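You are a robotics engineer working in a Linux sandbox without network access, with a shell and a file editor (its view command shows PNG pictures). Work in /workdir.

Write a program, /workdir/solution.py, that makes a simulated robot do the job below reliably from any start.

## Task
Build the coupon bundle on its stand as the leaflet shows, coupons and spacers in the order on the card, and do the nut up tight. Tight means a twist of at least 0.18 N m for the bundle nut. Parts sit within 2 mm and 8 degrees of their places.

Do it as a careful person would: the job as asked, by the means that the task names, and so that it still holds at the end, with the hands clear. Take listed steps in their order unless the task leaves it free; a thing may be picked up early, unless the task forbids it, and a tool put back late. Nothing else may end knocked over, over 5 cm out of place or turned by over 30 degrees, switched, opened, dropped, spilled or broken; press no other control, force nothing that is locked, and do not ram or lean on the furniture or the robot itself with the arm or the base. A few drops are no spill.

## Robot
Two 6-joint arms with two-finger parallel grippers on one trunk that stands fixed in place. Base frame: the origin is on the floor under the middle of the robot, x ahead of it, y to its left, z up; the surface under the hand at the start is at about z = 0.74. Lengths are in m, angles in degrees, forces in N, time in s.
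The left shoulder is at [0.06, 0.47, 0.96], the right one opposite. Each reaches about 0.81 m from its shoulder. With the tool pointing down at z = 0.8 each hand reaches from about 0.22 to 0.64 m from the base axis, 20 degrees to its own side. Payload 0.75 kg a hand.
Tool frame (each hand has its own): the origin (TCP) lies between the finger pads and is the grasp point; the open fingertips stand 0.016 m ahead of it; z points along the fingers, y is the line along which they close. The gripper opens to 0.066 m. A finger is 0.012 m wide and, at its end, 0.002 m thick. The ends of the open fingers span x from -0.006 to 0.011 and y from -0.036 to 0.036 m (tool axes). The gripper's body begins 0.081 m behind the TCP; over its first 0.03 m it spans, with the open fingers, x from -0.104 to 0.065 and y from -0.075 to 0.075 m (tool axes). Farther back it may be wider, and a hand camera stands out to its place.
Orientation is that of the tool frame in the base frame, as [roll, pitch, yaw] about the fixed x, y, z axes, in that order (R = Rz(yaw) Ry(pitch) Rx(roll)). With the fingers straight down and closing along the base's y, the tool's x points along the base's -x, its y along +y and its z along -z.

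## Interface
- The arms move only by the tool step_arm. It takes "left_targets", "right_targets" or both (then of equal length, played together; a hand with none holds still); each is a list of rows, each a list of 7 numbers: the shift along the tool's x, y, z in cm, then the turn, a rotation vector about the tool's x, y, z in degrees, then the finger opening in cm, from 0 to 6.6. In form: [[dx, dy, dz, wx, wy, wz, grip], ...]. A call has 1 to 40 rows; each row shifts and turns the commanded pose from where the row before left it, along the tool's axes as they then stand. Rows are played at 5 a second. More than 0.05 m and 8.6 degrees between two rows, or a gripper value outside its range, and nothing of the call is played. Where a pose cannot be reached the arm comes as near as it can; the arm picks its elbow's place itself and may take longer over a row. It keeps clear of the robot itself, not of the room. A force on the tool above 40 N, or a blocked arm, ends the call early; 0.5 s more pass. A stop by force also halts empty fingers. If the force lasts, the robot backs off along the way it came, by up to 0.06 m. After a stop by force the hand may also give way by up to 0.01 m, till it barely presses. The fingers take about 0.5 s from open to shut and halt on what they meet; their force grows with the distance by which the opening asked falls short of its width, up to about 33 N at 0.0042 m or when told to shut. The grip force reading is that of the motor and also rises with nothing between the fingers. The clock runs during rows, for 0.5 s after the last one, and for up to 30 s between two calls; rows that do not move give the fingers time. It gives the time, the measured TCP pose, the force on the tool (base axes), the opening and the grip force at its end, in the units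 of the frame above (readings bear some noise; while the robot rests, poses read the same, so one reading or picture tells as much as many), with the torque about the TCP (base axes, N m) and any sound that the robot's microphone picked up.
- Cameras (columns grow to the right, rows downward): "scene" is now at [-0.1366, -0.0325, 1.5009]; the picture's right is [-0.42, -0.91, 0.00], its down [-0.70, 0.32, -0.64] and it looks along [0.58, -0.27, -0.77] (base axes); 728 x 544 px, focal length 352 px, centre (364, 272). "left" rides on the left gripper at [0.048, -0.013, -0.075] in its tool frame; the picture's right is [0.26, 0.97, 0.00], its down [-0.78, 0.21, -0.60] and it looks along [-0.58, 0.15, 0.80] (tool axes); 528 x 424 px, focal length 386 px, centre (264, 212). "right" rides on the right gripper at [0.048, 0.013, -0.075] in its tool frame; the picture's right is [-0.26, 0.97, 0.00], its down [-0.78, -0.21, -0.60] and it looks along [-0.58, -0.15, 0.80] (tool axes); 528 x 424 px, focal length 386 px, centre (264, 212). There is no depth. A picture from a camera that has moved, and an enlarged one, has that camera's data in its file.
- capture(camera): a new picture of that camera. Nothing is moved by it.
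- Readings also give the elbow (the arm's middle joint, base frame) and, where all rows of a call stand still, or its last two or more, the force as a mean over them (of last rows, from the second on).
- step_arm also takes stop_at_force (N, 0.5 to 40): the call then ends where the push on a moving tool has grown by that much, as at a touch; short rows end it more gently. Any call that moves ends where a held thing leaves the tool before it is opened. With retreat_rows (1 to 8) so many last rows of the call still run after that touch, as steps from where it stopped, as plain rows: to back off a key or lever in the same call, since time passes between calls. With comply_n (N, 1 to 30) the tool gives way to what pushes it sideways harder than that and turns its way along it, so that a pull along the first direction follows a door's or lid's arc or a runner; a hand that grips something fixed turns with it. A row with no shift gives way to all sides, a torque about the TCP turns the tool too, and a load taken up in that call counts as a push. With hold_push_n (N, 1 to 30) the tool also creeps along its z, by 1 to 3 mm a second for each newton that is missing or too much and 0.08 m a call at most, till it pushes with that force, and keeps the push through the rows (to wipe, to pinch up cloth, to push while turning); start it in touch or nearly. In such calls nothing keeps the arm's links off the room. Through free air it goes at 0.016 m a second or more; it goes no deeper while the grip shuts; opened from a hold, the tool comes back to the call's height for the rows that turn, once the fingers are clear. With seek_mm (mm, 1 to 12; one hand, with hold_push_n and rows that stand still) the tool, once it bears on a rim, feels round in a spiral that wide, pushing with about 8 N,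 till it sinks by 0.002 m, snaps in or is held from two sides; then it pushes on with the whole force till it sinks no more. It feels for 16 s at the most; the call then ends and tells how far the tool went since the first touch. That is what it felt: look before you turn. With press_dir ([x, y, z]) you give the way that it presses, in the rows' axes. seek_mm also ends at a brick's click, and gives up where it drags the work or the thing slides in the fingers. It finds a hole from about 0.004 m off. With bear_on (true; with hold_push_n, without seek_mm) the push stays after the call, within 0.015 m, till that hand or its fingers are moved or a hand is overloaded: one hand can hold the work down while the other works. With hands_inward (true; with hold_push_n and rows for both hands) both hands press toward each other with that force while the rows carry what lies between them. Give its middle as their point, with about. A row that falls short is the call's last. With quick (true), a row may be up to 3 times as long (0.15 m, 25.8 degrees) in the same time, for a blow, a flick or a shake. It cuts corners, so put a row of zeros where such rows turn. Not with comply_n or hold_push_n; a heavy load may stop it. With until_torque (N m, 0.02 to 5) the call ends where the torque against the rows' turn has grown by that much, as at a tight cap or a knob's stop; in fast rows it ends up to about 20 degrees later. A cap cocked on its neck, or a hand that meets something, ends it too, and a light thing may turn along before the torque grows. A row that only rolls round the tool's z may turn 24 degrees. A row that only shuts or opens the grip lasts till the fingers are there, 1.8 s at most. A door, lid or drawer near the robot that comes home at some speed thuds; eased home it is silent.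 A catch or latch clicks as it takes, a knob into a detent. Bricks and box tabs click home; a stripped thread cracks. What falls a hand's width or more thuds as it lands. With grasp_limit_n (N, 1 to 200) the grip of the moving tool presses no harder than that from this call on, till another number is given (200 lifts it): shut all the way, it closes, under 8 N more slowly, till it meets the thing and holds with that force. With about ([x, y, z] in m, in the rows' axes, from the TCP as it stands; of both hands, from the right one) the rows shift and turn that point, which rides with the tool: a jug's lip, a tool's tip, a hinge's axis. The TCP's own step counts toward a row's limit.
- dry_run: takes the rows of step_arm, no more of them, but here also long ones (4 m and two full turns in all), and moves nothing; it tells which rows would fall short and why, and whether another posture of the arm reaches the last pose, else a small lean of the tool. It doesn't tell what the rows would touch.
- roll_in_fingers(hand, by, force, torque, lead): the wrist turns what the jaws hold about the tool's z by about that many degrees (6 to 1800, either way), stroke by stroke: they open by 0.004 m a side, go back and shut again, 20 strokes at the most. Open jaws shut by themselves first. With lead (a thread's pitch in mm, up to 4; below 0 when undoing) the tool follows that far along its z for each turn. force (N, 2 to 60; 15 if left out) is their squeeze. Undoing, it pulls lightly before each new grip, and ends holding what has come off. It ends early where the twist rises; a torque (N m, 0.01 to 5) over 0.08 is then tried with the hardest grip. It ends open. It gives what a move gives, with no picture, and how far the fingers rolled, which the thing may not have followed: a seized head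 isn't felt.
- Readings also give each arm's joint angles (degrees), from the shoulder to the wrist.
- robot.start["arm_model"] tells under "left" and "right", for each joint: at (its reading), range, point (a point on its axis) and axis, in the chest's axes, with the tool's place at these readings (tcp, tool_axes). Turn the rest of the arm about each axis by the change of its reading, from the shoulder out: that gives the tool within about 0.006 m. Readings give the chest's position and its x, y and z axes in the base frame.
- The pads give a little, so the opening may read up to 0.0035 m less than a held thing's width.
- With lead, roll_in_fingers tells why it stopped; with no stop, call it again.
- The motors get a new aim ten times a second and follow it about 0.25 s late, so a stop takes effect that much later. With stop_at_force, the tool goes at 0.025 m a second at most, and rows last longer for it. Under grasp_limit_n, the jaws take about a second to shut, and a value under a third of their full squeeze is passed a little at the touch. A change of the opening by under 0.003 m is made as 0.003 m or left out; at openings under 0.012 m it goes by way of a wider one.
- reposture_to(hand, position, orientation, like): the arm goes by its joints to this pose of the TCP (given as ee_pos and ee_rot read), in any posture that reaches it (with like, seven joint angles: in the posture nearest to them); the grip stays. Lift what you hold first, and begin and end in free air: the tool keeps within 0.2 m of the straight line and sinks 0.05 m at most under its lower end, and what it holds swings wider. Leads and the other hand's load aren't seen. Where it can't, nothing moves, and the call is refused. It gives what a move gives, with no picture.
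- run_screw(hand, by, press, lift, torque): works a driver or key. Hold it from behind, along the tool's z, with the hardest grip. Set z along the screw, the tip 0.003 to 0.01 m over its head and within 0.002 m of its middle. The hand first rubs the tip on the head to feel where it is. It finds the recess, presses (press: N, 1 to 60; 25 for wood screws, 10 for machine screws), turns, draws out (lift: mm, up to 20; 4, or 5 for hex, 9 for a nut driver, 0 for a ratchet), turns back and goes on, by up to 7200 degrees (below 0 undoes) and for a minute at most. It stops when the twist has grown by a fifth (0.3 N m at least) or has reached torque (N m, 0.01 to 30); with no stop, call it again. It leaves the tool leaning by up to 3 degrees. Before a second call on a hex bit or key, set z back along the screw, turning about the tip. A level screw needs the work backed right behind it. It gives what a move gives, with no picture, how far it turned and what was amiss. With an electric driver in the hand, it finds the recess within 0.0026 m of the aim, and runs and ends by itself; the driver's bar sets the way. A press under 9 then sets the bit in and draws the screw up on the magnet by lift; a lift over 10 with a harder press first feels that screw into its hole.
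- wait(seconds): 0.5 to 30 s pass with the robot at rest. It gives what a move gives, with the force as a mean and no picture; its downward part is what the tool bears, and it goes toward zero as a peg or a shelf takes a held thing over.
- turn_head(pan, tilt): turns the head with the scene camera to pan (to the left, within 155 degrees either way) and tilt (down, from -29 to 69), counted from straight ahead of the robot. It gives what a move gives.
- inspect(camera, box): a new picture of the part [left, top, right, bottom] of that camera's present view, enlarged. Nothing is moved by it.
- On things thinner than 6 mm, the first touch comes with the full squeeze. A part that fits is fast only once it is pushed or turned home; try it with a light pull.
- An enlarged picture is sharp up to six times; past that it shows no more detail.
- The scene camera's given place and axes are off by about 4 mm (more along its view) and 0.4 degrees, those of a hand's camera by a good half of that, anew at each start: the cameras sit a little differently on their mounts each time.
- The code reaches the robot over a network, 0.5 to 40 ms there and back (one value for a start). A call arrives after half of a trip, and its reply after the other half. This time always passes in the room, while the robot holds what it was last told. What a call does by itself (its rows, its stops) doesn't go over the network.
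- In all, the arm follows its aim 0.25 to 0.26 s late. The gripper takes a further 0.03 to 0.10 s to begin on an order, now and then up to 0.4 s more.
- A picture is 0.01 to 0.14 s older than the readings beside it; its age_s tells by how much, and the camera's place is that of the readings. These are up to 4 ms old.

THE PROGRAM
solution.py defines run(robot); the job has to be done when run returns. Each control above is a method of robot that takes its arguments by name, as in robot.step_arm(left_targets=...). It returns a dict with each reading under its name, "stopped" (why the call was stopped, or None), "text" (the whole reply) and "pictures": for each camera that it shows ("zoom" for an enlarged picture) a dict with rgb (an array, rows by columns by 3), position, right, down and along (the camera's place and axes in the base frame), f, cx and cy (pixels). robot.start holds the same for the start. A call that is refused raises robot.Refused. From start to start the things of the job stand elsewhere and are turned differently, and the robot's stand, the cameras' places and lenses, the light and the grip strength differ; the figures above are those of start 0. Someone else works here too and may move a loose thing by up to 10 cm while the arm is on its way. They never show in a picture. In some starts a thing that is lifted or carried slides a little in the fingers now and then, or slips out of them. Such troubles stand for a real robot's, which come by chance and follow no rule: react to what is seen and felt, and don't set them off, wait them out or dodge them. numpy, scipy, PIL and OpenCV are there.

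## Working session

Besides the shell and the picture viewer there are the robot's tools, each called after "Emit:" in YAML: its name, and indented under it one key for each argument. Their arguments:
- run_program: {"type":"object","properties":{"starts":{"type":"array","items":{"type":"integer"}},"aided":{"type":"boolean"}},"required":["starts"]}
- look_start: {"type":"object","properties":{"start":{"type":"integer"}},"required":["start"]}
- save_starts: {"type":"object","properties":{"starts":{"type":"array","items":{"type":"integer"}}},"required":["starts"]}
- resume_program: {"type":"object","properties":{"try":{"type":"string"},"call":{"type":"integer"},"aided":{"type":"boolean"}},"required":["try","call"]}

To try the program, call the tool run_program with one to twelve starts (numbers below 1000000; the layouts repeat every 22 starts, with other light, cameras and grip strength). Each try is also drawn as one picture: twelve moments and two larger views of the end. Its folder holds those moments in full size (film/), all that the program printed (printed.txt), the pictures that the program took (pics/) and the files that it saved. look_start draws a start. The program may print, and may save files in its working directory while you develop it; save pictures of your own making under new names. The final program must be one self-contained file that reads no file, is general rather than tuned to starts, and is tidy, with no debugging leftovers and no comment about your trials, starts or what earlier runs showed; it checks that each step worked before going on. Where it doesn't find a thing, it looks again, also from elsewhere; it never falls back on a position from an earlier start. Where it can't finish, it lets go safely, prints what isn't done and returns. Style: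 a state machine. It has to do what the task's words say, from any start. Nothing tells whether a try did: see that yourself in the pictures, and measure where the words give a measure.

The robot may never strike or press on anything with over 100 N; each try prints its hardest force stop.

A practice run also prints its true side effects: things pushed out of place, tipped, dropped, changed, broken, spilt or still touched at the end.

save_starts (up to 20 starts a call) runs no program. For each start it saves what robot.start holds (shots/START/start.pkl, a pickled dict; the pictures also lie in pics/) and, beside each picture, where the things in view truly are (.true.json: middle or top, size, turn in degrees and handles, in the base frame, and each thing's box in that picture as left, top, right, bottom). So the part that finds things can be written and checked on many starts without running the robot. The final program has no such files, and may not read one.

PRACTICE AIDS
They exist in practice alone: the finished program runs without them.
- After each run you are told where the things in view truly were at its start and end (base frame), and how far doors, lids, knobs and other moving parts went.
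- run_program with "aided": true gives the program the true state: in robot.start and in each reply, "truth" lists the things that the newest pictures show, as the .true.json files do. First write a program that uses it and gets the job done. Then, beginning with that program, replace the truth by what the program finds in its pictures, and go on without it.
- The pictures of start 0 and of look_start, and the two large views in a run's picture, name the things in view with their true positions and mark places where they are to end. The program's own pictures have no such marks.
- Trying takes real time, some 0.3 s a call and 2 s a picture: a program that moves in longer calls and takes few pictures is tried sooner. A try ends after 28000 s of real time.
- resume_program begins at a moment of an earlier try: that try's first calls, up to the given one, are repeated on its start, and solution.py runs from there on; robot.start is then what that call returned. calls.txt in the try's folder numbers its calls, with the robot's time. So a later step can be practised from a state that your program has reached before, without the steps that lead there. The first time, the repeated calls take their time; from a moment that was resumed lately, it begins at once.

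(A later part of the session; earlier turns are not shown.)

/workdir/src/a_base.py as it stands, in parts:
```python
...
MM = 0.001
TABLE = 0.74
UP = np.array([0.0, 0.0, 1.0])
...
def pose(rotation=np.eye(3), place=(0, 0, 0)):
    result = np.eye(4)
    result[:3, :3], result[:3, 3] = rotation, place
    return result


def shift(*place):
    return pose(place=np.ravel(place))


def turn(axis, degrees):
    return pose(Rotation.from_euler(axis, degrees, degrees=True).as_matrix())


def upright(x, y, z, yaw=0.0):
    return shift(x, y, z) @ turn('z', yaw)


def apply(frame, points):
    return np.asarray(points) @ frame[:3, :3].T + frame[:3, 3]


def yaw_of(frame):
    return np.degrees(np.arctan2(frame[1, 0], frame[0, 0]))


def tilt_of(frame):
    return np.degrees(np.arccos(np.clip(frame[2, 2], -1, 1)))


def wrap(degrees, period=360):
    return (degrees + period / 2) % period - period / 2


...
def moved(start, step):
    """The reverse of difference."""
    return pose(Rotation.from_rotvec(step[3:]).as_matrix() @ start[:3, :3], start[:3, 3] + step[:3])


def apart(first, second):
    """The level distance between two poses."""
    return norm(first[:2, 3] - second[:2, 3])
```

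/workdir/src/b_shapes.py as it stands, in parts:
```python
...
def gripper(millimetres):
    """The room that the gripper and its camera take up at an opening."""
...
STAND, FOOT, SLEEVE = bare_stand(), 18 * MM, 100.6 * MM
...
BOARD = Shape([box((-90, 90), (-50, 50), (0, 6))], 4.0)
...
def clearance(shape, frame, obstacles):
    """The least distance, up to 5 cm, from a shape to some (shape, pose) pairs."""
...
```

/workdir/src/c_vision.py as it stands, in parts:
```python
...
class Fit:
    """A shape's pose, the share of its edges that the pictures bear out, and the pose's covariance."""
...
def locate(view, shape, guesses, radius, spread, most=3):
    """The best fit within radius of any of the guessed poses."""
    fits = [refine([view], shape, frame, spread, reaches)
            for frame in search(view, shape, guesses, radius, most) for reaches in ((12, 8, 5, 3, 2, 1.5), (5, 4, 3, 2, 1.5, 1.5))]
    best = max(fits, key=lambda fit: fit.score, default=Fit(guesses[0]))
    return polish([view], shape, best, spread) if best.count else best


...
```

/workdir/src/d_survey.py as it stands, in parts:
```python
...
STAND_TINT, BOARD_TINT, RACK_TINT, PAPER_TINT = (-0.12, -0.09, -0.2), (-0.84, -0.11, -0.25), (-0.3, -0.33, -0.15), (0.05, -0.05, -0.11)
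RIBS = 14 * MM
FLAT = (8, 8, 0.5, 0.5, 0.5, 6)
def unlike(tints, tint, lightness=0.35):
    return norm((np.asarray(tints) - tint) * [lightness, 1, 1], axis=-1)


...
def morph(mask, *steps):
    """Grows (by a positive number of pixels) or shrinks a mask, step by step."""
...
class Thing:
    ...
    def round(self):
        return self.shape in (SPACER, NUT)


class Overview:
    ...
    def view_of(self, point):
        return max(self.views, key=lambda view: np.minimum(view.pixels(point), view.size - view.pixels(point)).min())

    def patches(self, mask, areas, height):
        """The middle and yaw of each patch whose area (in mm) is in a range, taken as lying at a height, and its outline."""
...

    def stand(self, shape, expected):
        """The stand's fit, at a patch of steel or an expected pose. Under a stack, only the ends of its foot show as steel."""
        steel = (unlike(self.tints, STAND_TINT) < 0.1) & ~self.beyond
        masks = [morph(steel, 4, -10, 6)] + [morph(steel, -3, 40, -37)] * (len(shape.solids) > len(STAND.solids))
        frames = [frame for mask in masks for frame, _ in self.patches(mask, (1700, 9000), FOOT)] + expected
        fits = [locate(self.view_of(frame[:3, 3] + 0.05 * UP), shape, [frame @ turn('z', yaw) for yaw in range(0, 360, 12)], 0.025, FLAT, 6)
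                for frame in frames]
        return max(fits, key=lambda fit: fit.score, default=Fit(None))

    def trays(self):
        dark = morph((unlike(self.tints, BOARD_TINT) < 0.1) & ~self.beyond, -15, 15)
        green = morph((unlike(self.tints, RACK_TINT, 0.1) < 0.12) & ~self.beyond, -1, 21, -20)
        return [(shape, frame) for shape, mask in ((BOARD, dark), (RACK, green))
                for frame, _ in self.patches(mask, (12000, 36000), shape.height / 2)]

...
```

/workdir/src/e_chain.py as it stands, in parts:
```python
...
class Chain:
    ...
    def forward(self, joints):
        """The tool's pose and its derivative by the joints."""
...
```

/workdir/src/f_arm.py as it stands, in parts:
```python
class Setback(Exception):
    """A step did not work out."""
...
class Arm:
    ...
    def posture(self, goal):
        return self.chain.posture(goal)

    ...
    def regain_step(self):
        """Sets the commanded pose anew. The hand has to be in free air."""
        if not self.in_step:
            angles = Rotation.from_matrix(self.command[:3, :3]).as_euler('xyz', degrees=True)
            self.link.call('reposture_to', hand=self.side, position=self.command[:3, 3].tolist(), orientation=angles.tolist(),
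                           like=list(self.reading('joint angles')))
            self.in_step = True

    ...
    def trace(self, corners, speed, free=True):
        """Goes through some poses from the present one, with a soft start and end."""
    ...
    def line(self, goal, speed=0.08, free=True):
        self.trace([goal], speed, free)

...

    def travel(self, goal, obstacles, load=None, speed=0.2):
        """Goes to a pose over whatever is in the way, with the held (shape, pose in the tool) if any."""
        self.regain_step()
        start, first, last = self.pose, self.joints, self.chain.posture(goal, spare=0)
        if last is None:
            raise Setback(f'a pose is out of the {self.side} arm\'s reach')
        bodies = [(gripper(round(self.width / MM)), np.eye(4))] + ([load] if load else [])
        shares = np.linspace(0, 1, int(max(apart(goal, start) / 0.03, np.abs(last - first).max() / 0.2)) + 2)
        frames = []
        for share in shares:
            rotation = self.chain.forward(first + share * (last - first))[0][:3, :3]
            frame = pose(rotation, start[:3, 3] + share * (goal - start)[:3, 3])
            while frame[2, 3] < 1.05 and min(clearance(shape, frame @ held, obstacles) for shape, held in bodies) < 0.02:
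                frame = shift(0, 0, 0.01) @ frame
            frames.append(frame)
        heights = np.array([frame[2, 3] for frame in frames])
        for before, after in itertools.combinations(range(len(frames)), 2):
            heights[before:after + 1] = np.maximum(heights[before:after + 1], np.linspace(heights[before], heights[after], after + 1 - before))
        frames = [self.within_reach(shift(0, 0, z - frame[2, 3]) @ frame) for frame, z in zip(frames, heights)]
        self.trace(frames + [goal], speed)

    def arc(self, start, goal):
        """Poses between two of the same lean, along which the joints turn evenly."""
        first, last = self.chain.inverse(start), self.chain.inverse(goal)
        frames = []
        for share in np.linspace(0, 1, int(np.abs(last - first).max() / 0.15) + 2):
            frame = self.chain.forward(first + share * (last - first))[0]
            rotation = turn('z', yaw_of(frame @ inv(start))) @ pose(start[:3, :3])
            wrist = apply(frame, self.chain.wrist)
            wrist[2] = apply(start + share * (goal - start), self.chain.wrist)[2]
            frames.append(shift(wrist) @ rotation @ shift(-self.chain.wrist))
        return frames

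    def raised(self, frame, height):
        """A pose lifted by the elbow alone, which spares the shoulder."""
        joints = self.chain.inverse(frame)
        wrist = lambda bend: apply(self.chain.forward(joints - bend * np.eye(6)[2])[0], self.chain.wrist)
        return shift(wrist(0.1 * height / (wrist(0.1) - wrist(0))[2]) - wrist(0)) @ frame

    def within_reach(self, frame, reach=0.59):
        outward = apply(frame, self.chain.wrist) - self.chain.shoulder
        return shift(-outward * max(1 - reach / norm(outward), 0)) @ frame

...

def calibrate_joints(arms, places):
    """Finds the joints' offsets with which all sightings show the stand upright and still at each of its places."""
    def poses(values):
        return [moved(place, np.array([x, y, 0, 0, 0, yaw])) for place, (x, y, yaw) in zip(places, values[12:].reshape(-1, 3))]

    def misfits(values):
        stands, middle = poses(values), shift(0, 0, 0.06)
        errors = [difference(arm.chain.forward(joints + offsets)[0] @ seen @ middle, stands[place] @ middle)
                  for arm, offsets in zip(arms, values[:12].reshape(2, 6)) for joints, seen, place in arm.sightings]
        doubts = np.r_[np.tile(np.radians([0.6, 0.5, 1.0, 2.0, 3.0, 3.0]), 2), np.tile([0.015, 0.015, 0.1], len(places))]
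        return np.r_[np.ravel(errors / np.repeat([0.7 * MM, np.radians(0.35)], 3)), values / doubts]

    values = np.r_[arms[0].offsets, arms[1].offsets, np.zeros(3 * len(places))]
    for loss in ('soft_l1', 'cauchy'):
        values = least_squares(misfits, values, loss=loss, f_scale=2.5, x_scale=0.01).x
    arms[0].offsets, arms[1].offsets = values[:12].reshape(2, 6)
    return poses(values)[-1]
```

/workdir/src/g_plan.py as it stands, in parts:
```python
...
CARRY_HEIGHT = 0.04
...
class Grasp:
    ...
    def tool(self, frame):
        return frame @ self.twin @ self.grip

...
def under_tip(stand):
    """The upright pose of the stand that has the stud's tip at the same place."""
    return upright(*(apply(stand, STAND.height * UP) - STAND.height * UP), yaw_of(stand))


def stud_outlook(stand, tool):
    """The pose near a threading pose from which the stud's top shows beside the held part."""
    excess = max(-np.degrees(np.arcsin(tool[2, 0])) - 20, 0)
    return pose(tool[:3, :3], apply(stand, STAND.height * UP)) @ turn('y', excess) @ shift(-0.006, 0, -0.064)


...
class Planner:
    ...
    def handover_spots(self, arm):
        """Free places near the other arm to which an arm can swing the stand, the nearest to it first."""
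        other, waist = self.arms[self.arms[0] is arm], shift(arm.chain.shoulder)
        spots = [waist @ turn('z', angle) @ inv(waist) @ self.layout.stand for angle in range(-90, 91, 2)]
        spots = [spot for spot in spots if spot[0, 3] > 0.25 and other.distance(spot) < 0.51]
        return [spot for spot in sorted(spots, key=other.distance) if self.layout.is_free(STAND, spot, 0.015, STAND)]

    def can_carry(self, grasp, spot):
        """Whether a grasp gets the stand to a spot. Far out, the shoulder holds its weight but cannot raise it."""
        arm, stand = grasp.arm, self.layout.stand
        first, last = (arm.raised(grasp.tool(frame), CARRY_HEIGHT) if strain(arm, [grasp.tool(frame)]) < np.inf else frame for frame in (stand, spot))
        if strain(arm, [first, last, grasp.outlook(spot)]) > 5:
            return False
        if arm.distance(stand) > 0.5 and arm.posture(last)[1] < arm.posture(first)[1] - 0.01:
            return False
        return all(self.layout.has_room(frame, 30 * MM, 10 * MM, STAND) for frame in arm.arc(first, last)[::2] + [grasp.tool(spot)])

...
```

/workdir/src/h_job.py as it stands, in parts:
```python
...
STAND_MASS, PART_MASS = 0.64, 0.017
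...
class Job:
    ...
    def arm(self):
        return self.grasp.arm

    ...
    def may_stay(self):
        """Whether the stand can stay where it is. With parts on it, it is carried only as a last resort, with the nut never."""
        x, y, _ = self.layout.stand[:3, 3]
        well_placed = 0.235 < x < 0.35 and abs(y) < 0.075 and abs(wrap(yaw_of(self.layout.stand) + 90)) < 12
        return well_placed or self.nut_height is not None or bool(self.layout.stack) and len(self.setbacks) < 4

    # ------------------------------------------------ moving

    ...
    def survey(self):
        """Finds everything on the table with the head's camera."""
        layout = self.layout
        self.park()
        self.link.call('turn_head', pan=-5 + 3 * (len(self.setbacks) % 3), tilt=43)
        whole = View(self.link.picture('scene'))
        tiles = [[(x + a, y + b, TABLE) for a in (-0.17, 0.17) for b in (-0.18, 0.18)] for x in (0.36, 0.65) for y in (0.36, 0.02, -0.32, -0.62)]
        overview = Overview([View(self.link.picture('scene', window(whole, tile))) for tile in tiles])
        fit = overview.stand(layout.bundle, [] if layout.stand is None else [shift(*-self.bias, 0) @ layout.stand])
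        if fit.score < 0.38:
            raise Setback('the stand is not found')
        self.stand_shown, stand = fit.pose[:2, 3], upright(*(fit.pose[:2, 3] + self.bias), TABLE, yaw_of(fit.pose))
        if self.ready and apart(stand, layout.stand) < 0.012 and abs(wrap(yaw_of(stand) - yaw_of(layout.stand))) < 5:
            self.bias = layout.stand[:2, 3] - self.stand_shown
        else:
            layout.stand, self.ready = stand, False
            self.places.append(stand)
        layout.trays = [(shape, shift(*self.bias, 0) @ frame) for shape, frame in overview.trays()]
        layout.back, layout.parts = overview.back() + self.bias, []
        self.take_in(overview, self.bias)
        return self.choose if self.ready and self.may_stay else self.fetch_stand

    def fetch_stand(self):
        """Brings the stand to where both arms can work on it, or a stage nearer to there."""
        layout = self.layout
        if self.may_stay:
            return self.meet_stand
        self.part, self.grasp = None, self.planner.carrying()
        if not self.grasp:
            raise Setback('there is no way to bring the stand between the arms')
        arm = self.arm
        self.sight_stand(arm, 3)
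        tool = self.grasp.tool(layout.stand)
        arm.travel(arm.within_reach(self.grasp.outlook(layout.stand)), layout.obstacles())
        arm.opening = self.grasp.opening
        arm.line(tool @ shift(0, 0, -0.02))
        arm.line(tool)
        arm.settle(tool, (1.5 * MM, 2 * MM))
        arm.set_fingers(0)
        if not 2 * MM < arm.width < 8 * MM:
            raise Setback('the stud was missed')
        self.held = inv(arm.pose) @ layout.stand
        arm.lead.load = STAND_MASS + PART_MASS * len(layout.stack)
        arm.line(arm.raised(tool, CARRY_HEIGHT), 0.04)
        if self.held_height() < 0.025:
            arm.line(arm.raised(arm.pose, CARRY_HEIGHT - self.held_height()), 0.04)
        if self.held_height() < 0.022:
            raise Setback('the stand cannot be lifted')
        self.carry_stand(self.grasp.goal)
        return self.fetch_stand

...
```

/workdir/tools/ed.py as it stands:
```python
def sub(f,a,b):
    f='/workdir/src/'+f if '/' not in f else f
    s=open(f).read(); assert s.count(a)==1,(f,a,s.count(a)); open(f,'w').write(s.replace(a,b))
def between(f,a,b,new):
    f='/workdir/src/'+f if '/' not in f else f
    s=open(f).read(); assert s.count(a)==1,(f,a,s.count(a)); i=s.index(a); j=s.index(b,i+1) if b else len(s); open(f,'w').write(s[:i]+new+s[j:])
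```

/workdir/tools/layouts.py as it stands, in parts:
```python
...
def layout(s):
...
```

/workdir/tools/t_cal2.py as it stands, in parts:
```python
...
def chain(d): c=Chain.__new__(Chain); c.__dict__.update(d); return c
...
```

```bash
cd /workdir; cp -r src src_bak_030; python3 - <<'EOF'
exec(open('tools/ed.py').read())
# askew stand
sub('src/a_base.py','''def wrap(degrees''','''def is_askew(frame):
    """Whether a thing does not stand flat on the table."""
    return tilt_of(frame) > 3 or frame[2, 3] > TABLE + 4 * MM


def wrap(degrees''')
between('src/d_survey.py','    def stand(self, shape, expected):','    def trays','''    def stand(self, shape, expected, fallen):
        """The stand's fit, at a patch of steel or an expected pose. Under a stack, only the ends of its foot show as steel."""
        steel = (unlike(self.tints, STAND_TINT) < 0.1) & ~self.beyond
        masks = [morph(steel, 4, -10, 6)] + [morph(steel, -3, 40, -37)] * (len(shape.solids) > len(STAND.solids))
        frames = [frame for mask in masks for frame, _ in self.patches(mask, (1700, 9000), FOOT)] + expected

        def best(tilts, spread):
            guesses = lambda frame: [frame @ tilt @ turn('z', yaw) for tilt in tilts for yaw in range(0, 360, 12)]
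            fits = [locate(self.view_of(frame[:3, 3] + 0.05 * UP), shape, guesses(frame), 0.025, spread, 6) for frame in frames]
            return max(fits, key=lambda fit: fit.score, default=Fit(np.eye(4)))

        fit = best([np.eye(4)], FLAT)
        if fallen:
            tilts = [shift(0, 0, tilt / 1.7 * MM) @ turn('zxz', (-way, tilt, way)) for tilt in (6, 12, 18) for way in range(0, 360, 45)]
            other = best(tilts + [shift(0, 0, height) for height in (BOARD.height, RIBS)], (8, 8, 3, 4, 4, 6))
            if other.score > fit.score + 0.06 and is_askew(other.pose):
                return other
        return Fit(upright(*fit.pose[:2, 3], TABLE, yaw_of(fit.pose)), fit.score)

''')
sub('src/h_job.py','''        fit = overview.stand(layout.bundle, [] if layout.stand is None else [shift(*-self.bias, 0) @ layout.stand])
''','''        expected = [] if layout.stand is None else [shift(*-self.bias, 0) @ set_down(layout.stand)]
        fit = overview.stand(layout.bundle, expected, fallen=bool(expected) and not self.ready)
''')
sub('src/h_job.py',"fit.pose[:2, 3], upright(*(fit.pose[:2, 3] + self.bias), TABLE, yaw_of(fit.pose))","fit.pose[:2, 3], shift(*self.bias, 0) @ fit.pose")
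sub('src/h_job.py',"abs(wrap(yaw_of(self.layout.stand) + 90)) < 12\n","abs(wrap(yaw_of(self.layout.stand) + 90)) < 12\n        if is_askew(self.places[-1]):\n            return False\n")
sub('src/h_job.py','''        self.held = inv(arm.pose) @ layout.stand
        arm.lead.load = STAND_MASS + PART_MASS * len(layout.stack)
        arm.line(arm.raised(tool, CARRY_HEIGHT), 0.04)''','''        self.held, layout.stand = inv(arm.pose) @ layout.stand, set_down(layout.stand)
        arm.lead.load = STAND_MASS + PART_MASS * len(layout.stack)
        arm.line(arm.raised(self.grasp.tool(layout.stand), CARRY_HEIGHT), 0.04)''')
sub('src/g_plan.py','''def stud_outlook''','''def set_down(stand):
    """The same, on the table."""
    return upright(*under_tip(stand)[:2, 3], TABLE, yaw_of(stand))


def stud_outlook''')
sub('src/g_plan.py',"inv(waist) @ self.layout.stand for angle","inv(waist) @ set_down(self.layout.stand) for angle")
sub('src/g_plan.py',"arm, stand = grasp.arm, self.layout.stand\n","arm, stand = grasp.arm, set_down(self.layout.stand)\n")
between('src/f_arm.py','def calibrate_joints','    def misfits','''def calibrate_joints(arms, places):
    """Finds the joints' offsets with which all sightings show the stand still at each of its places, and upright unless it is askew."""
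    freedoms = np.array([np.ones(6) if is_askew(place) else [1, 1, 0, 0, 0, 1] for place in places])

    def poses(values):
        return [moved(place, step) for place, step in zip(places, freedoms * values[12:].reshape(-1, 6))]

''')
sub('src/f_arm.py',"np.tile([0.015, 0.015, 0.1], len(places))","np.tile(np.repeat([0.015, 0.1], 3), len(places))")
sub('src/f_arm.py',"np.zeros(3 * len(places))","np.zeros(6 * len(places))")
# low carry
between('src/f_arm.py','    def travel(self','    def arc(self','''    def travel(self, goal, obstacles, load=None, speed=0.2):
        """Goes to a pose over whatever is in the way. A held (shape, pose in the tool) is carried low and slowly."""
        self.regain_step()
        start, first, last = self.pose, self.joints, self.chain.posture(goal, spare=0)
        if last is None:
            raise Setback(f'a pose is out of the {self.side} arm\\'s reach')
        bodies = [(gripper(round(self.width / MM)), np.eye(4))] + ([load] if load else [])
        stride, rise = (0.015, 0.015) if load else (0.03, 0.01)
        frames = []
        for share in np.linspace(0, 1, int(max(apart(goal, start) / stride, np.abs(last - first).max() / 0.2)) + 2):
            frame = pose(self.chain.forward(first + share * (last - first))[0][:3, :3], start[:3, 3] + share * (goal - start)[:3, 3])
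            if load and share < 1:
                frame[2, 3] += TABLE + 0.025 - min(apply(frame @ held, shape.corners)[:, 2].min() for shape, held in bodies)
            while frame[2, 3] < 1.05 and min(clearance(shape, frame @ held, obstacles) for shape, held in bodies) < 0.02:
                frame = shift(0, 0, 0.005) @ frame
            frames.append(frame)
        heights, order = np.array([frame[2, 3] for frame in frames]), np.arange(len(frames))
        heights[0] = max(heights[0], start[2, 3])
        heights = (heights - rise * np.abs(order - order[:, None])).max(1)
        frames = [self.within_reach(shift(0, 0, z - frame[2, 3]) @ frame) for frame, z in zip(frames, heights)]
        self.trace(frames + [goal], speed / 2 if load else speed)

''')
EOF
grep -n "travel(" src/*.py; sed -n '/def withdraw/,/def let_go/p' src/h_job.py
```

```text
src/f_arm.py:179:    def travel(self, goal, obstacles, load=None, speed=0.2):
src/h_job.py:67:                arm.travel(arm.rest, self.layout.obstacles(), speed=0.22)
src/h_job.py:95:        arm.travel(arm.within_reach(shift(0, 0, 0.02) @ tool), self.layout.obstacles(), (part.shape, self.held))
src/h_job.py:167:                arm.travel(goal, self.layout.obstacles())
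src/h_job.py:323:        arm.travel(arm.within_reach(self.grasp.outlook(layout.stand)), layout.obstacles())
src/h_job.py:382:        arm.travel(self.grasp.outlook(part.pose), self.layout.obstacles())
src/h_job.py:423:        arm.travel(stud_outlook(layout.stand, self.above(STAND.height)), layout.obstacles(), (part.shape, self.held))
src/h_job.py:480:        arm.travel(hover, layout.obstacles())
src/h_job.py:541:        self.arm.travel(shift(0, 0, 0.03) @ tool, layout.obstacles())
    def withdraw(self, arm):
        """Takes a hand straight up, if it is near the stud till it is over that."""
        tool, height = arm.pose, TABLE + 0.06
        if self.layout.stand is not None and apart(tool, self.layout.stand) < 0.1:
            height = TABLE + STAND.height + 0.04
        if tool[2, 3] < height:
            arm.line(arm.within_reach(shift(0, 0, height - tool[2, 3]) @ tool), 0.07, free=False)

    def let_go(self, opening):
```

```bash
cd /workdir; ls; wc -l src/*; ls tools; ls -d runs/* 2>/dev/null | tail -15; ls -d */ 
```

```text
pics
runs
shots
solution.py
src
src_bak_030
start0
tools
view
   76 src/a_base.py
  187 src/b_shapes.py
  188 src/c_vision.py
  209 src/d_survey.py
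   64 src/e_chain.py
  286 src/f_arm.py
  236 src/g_plan.py
  581 src/h_job.py
 1827 total
_resume.py
aided.py
build.py
cal_finger.py
cal_nut.py
cal_parts.py
cal_scale.py
cal_stand.py
cal_stand2.py
camerr.py
dev.py
e1.py
e2.py
e3.py
e4.py
e5.py
e6.py
e7.py
e8.py
e9.py
ed.py
exp.py
fit0.py
layouts.py
lib0.py
m.py
mk_lay.py
mk_sv.py
mont.py
old_job.txt
p_hand.py
p_survey.py
pics.py
plot.py
rec.py
record.py
replay.py
resume.py
rj.py
stats.py
stop1.py
sv.py
t_cal.py
t_cal2.py
t_card.py
t_card2.py
t_err.py
t_loc.py
t_lower.py
t_lower2.py
t_map.py
t_part.py
t_plan.py
t_ramp.py
t_slips.py
t_stand.py
t_survey.py
t_take.py
t_text.py
t_tint.py
t_track.py
t_v.py
tab.py
truth.py
x1.py
x2.py
x3.py
x4.py
x5.py
x6.py
x7.py
x8.py
x9.py
runs/029_start64
runs/029_start65
runs/029_start66
runs/030_start101
runs/030_start109
runs/030_start55
runs/030_start63
runs/030_start65
runs/030_start66
runs/030_start70
runs/030_start77
runs/030_start85
runs/030_start87
runs/030_start88
runs/030_start92
pics/
runs/
shots/
src/
src_bak_030/
start0/
tools/
view/
```

```bash
cd /workdir; cat src/a_base.py src/b_shapes.py
```

```text
"""Builds the coupon bundle on its stand in the order on the card and tightens the nut."""

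import contextlib
import copy
import functools
import itertools

import cv2
import numpy as np
from numpy.linalg import inv, norm
from scipy.ndimage import minimum_filter1d
from scipy.optimize import least_squares
from scipy.spatial import ConvexHull
from scipy.spatial.transform import Rotation

MM = 0.001
TABLE = 0.74
UP = np.array([0.0, 0.0, 1.0])


# ---------------------------------------------------------------- poses (4 x 4 matrices)

def pose(rotation=np.eye(3), place=(0, 0, 0)):
    result = np.eye(4)
    result[:3, :3], result[:3, 3] = rotation, place
    return result


def shift(*place):
    return pose(place=np.ravel(place))


def turn(axis, degrees):
    return pose(Rotation.from_euler(axis, degrees, degrees=True).as_matrix())


def upright(x, y, z, yaw=0.0):
    return shift(x, y, z) @ turn('z', yaw)


def apply(frame, points):
    return np.asarray(points) @ frame[:3, :3].T + frame[:3, 3]


def yaw_of(frame):
    return np.degrees(np.arctan2(frame[1, 0], frame[0, 0]))


def tilt_of(frame):
    return np.degrees(np.arccos(np.clip(frame[2, 2], -1, 1)))


def is_askew(frame):
    """Whether a thing does not stand flat on the table."""
    return tilt_of(frame) > 3 or frame[2, 3] > TABLE + 4 * MM


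def wrap(degrees, period=360):
    return (degrees + period / 2) % period - period / 2


def difference(goal, start):
    """The shift and the rotation vector that lead from one pose to the other, in outer axes."""
    rotation = Rotation.from_matrix(goal[:3, :3] @ start[:3, :3].T)
    return np.r_[goal[:3, 3] - start[:3, 3], rotation.as_rotvec()]


def moved(start, step):
    """The reverse of difference."""
    return pose(Rotation.from_rotvec(step[3:]).as_matrix() @ start[:3, :3], start[:3, 3] + step[:3])


def apart(first, second):
    """The level distance between two poses."""
    return norm(first[:2, 3] - second[:2, 3])


# ---------------------------------------------------------------- shapes (given in mm)

def circle(radius, z, x=0.0, y=0.0, count=32):
    angles = np.arange(count) * 2 * np.pi / count
    return np.c_[x + radius * np.cos(angles), y + radius * np.sin(angles), np.full(count, z)] * MM


def rectangle(length, width, z, rounding=0.0):
    angles = np.linspace(0, np.pi / 2, 6 if rounding else 1)
    quarter = np.c_[np.cos(angles), np.sin(angles)] * rounding + [length / 2 - rounding, width / 2 - rounding]
    half = np.vstack([quarter, quarter[::-1] * [-1, 1]])
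    return np.c_[np.vstack([half, -half]), np.full(2 * len(half), z)] * MM


def both_faces(loops, height):
    """Some loops of a thing's upper face, and the same on its lower one."""
    return loops + [loop * [1, -1, -1] + height * MM * UP for loop in loops]


def facing(loop):
    """Up or down: the way from which a level loop is seen to run anticlockwise."""
    (x, y, _), (u, v, _) = loop[1] - loop[0], loop[2] - loop[1]
    return UP * np.sign(x * v - y * u)


def along(corners, eye, spacing):
    """Points on a loop, spaced as the eye sees it and closer in bends, and its direction at each."""
    sides = np.roll(corners, -1, axis=0) - corners
    rays = (corners - eye) / norm(corners - eye, axis=1)[:, None]
    shares = norm(np.cross(sides, rays), axis=1) / spacing + 0.7
    ends = np.cumsum(shares)
    at = np.arange(0.5, ends[-1])
    side = np.searchsorted(ends, at)
    points = corners[side] + sides[side] * (1 - (ends[side] - at) / shares[side])[:, None]
    return points, sides[side] / norm(sides[side], axis=1)[:, None]


class Solid:
    """The convex body round some loops of corners, perhaps with a bore along its z axis."""

    def __init__(self, *loops, bore=0.0):
        self.corners = np.vstack(loops)
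        self.hull = ConvexHull(self.corners)
        self.faces = np.unique(self.hull.equations.round(7), axis=0)
        self.bore = bore * MM

    def hides(self, points, eye, margin):
        rays = eye - points
        rate = rays @ self.faces[:, :3].T + 1e-12
        crossing = (margin - points @ self.faces[:, :3].T - self.faces[:, 3]) / rate
        enter = np.where(rate < 0, crossing, 0).max(1).clip(0, None)
        leave = np.where(rate > 0, crossing, 1).min(1).clip(None, 1)
        widest = np.maximum(*(norm((points + at[:, None] * rays)[:, :2], axis=1) for at in (enter, leave)))
        return (enter < leave) & (widest > self.bore - margin)

    def distance(self, points):
        return (points @ self.faces[:, :3].T + self.faces[:, 3]).max(1)

    def skeleton(self):
        """Points spread along the body's edges."""
        ends = self.corners[self.hull.simplices]
        sides = zip(ends.reshape(-1, 3), np.roll(ends, 1, axis=1).reshape(-1, 3))
        points = np.vstack([np.linspace(a, b, int(norm(b - a) / (4 * MM)) + 2) for a, b in sides])
        return points[np.unique(np.round(points / (2.5 * MM)), axis=0, return_index=True)[1]]

    def silhouette(self, eye):
        rays = self.corners - eye
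        flat = rays @ np.linalg.svd(rays.mean(0)[None])[2].T
        return self.corners[cv2.convexHull((1000 * flat[:, 1:] / flat[:, :1]).astype(np.float32), returnPoints=False)[:, 0]]


class Shape:
    """Solids, with the rims and hole rims that show as edges inside their silhouettes. Upper ones run anticlockwise."""

    def __init__(self, solids, spacing, rims=(), holes=()):
        self.solids, self.spacing, self.rims, self.holes = solids, spacing * MM, list(rims), list(holes)
        self.corners = np.vstack([solid.corners for solid in solids])
        self.height = self.corners[:, 2].max()
        self.radius = norm(self.corners[:, :2], axis=1).max()

    def skeleton(self):
        return np.vstack([solid.skeleton() for solid in self.solids])

    def hides(self, points, eye, margin):
        return np.any([solid.hides(points, eye, margin) for solid in self.solids], axis=0)

    def distance(self, points):
        return np.min([solid.distance(points) for solid in self.solids], axis=0)

    def edges(self, eye):
        """Points on the edges that the eye sees, and the edges' directions."""
        holes = [loop for loop in self.holes if facing(loop) @ (eye - loop[0]) > 0.15 * norm(eye - loop[0])]
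        lines = [along(loop, eye, self.spacing) for loop in [solid.silhouette(eye) for solid in self.solids] + holes]
        for loop in (loop for loop in self.rims if facing(loop) @ (eye - loop[0]) > 0):
            points, directions = along(loop, eye, self.spacing)
            near = (np.cross(directions, facing(loop)) * (eye - points)).sum(1) > 0.2 * norm(eye - points, axis=1)
            lines.append((points[near], directions[near]))
        points, directions = (np.vstack(column) for column in zip(*lines))
        seen = ~self.hides(points, eye, -0.1 * MM)
        return points[seen], directions[seen]


def box(x, y, z):
    return Solid(np.array(list(itertools.product(x, y, z))) * MM)


def plate(length, width, height, rounding):
    top = rectangle(length, width, height, rounding)
    body = Solid(rectangle(length, width, 0, rounding), top, bore=4.4)
    return Shape([body], 1.0, both_faces([top], height), both_faces([circle(4.4, height), circle(3.7, height - 0.7)], height))


def spacer():
    rims = both_faces([circle(7.5, 7.4), circle(6.9, 8)], 8)
    return Shape([Solid(*rims, bore=4.4)], 0.47, rims, both_faces([circle(4.4, 8), circle(3.7, 7.3)], 8))


def nut():
    disc, hub = [circle(13.05, 13), circle(12.05, 14), circle(13.05, 3)[::-1]], circle(6, 0)[::-1]
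    return Shape([Solid(*disc, bore=3.35), Solid(hub, circle(6, 3), bore=3.35)], 0.8, disc + [hub], both_faces([circle(3.35, 14)], 14))


def fingers(opening, corners):
    return [Solid((np.array(corners) * MM + [0, opening / 2, 0]) * [1, side, 1]) for side in (1, -1)]


TIP = [(8.4, -0.08, 16), (8.4, 1.6, 16), (-1.5, -0.08, 16), (-1.5, 1.6, 16)]


def fingertips(opening):
    """The ends of the fingers, as exactly as the hand camera shows them."""
    return Shape(fingers(opening, TIP + [(14.55, 15.47, -15), (-12.65, 3.02, -15), (13.5, 4, -15), (-7, 9.5, -15)]), 0.5)


@functools.lru_cache(None)
def gripper(millimetres):
    """The room that the gripper and its camera take up at an opening."""
    middle = [(30, 3, -45), (30, 29, -45), (-25, 3, -45), (-25, 25, -45)]
    root = [(28, -3, -80), (28, 30, -80), (-23, -3, -80), (-23, 30, -80)]
    bracket = [(x, y, z) for x, z in ((-30, -100), (-107, -97), (-115, -122), (-72, -143), (-30, -138)) for y in (-26, 26)]
    rail, camera, wrist = box((-24, 34), (-76, 76), (-102, -79)), box((30, 66), (-27, 27), (-98, -73)), box((-45, 45), (-45, 45), (-230, -100))
    body = [rail, camera, wrist, Solid(np.array(bracket) * MM)]
    return Shape(fingers(millimetres * MM, TIP + middle) + fingers(millimetres * MM, middle + root) + body, 2.0)


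def bare_stand():
    """The origin lies on the table under the middle of the foot, and y points to the two guide rods."""
    rim = rectangle(83.7, 55.6, 17.2)
    foot = Solid(rectangle(83.7, 55.6, 2), rim, rectangle(82.1, 54, 18))
    sleeve = Solid(circle(3.5, 18), circle(3.5, 100.6))
    thread = Solid(circle(3, 99), circle(3, 114.6), circle(1.9, 116.3))
    rods = [Solid(circle(2.5, 18, x, 15.7), circle(2.5, 100.6, x, 15.7), circle(0.7, 102.5, x, 15.7)) for x in (-20, 20)]
    return Shape([foot, sleeve, thread] + rods, 2.0, [rim], [circle(1.9, 116.3)])


STAND, FOOT, SLEEVE = bare_stand(), 18 * MM, 100.6 * MM
COUPON = plate(50.8, 25.4, 3, 1.4)
END_PLATE = plate(58, 25.4, 4, 4.5)
SPACER, NUT = spacer(), nut()
BOARD = Shape([box((-90, 90), (-50, 50), (0, 6))], 4.0)
RACK = Shape([box((-92, 92), (-76, 76), (0, 6))], 4.0)
PLINTH = Shape([box((-100, 178), (-600, 600), (0, 96))], 4.0)


@functools.lru_cache(None)
def loaded_stand(parts):
    """The stand with these shapes stacked on it."""
    solids, rims, height = list(STAND.solids), list(STAND.rims), FOOT
    for part in parts:
        solids += [Solid(solid.corners + height * UP) for solid in part.solids]
        rims += [rim + height * UP for rim in part.rims]
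        height += part.height
    return Shape(solids, 1.5, rims, STAND.holes)


def clearance(shape, frame, obstacles):
    """The least distance, up to 5 cm, from a shape to some (shape, pose) pairs."""
    least = 0.05
    for other, place in obstacles:
        for first, second, between in ((shape, other, inv(frame) @ place), (other, shape, inv(place) @ frame)):
            points = apply(between, second.skeleton)
            points = points[((points > first.corners.min(0) - least) & (points < first.corners.max(0) + least)).all(1)]
            if len(points):
                least = min(least, first.distance(points).min())
    return least
```

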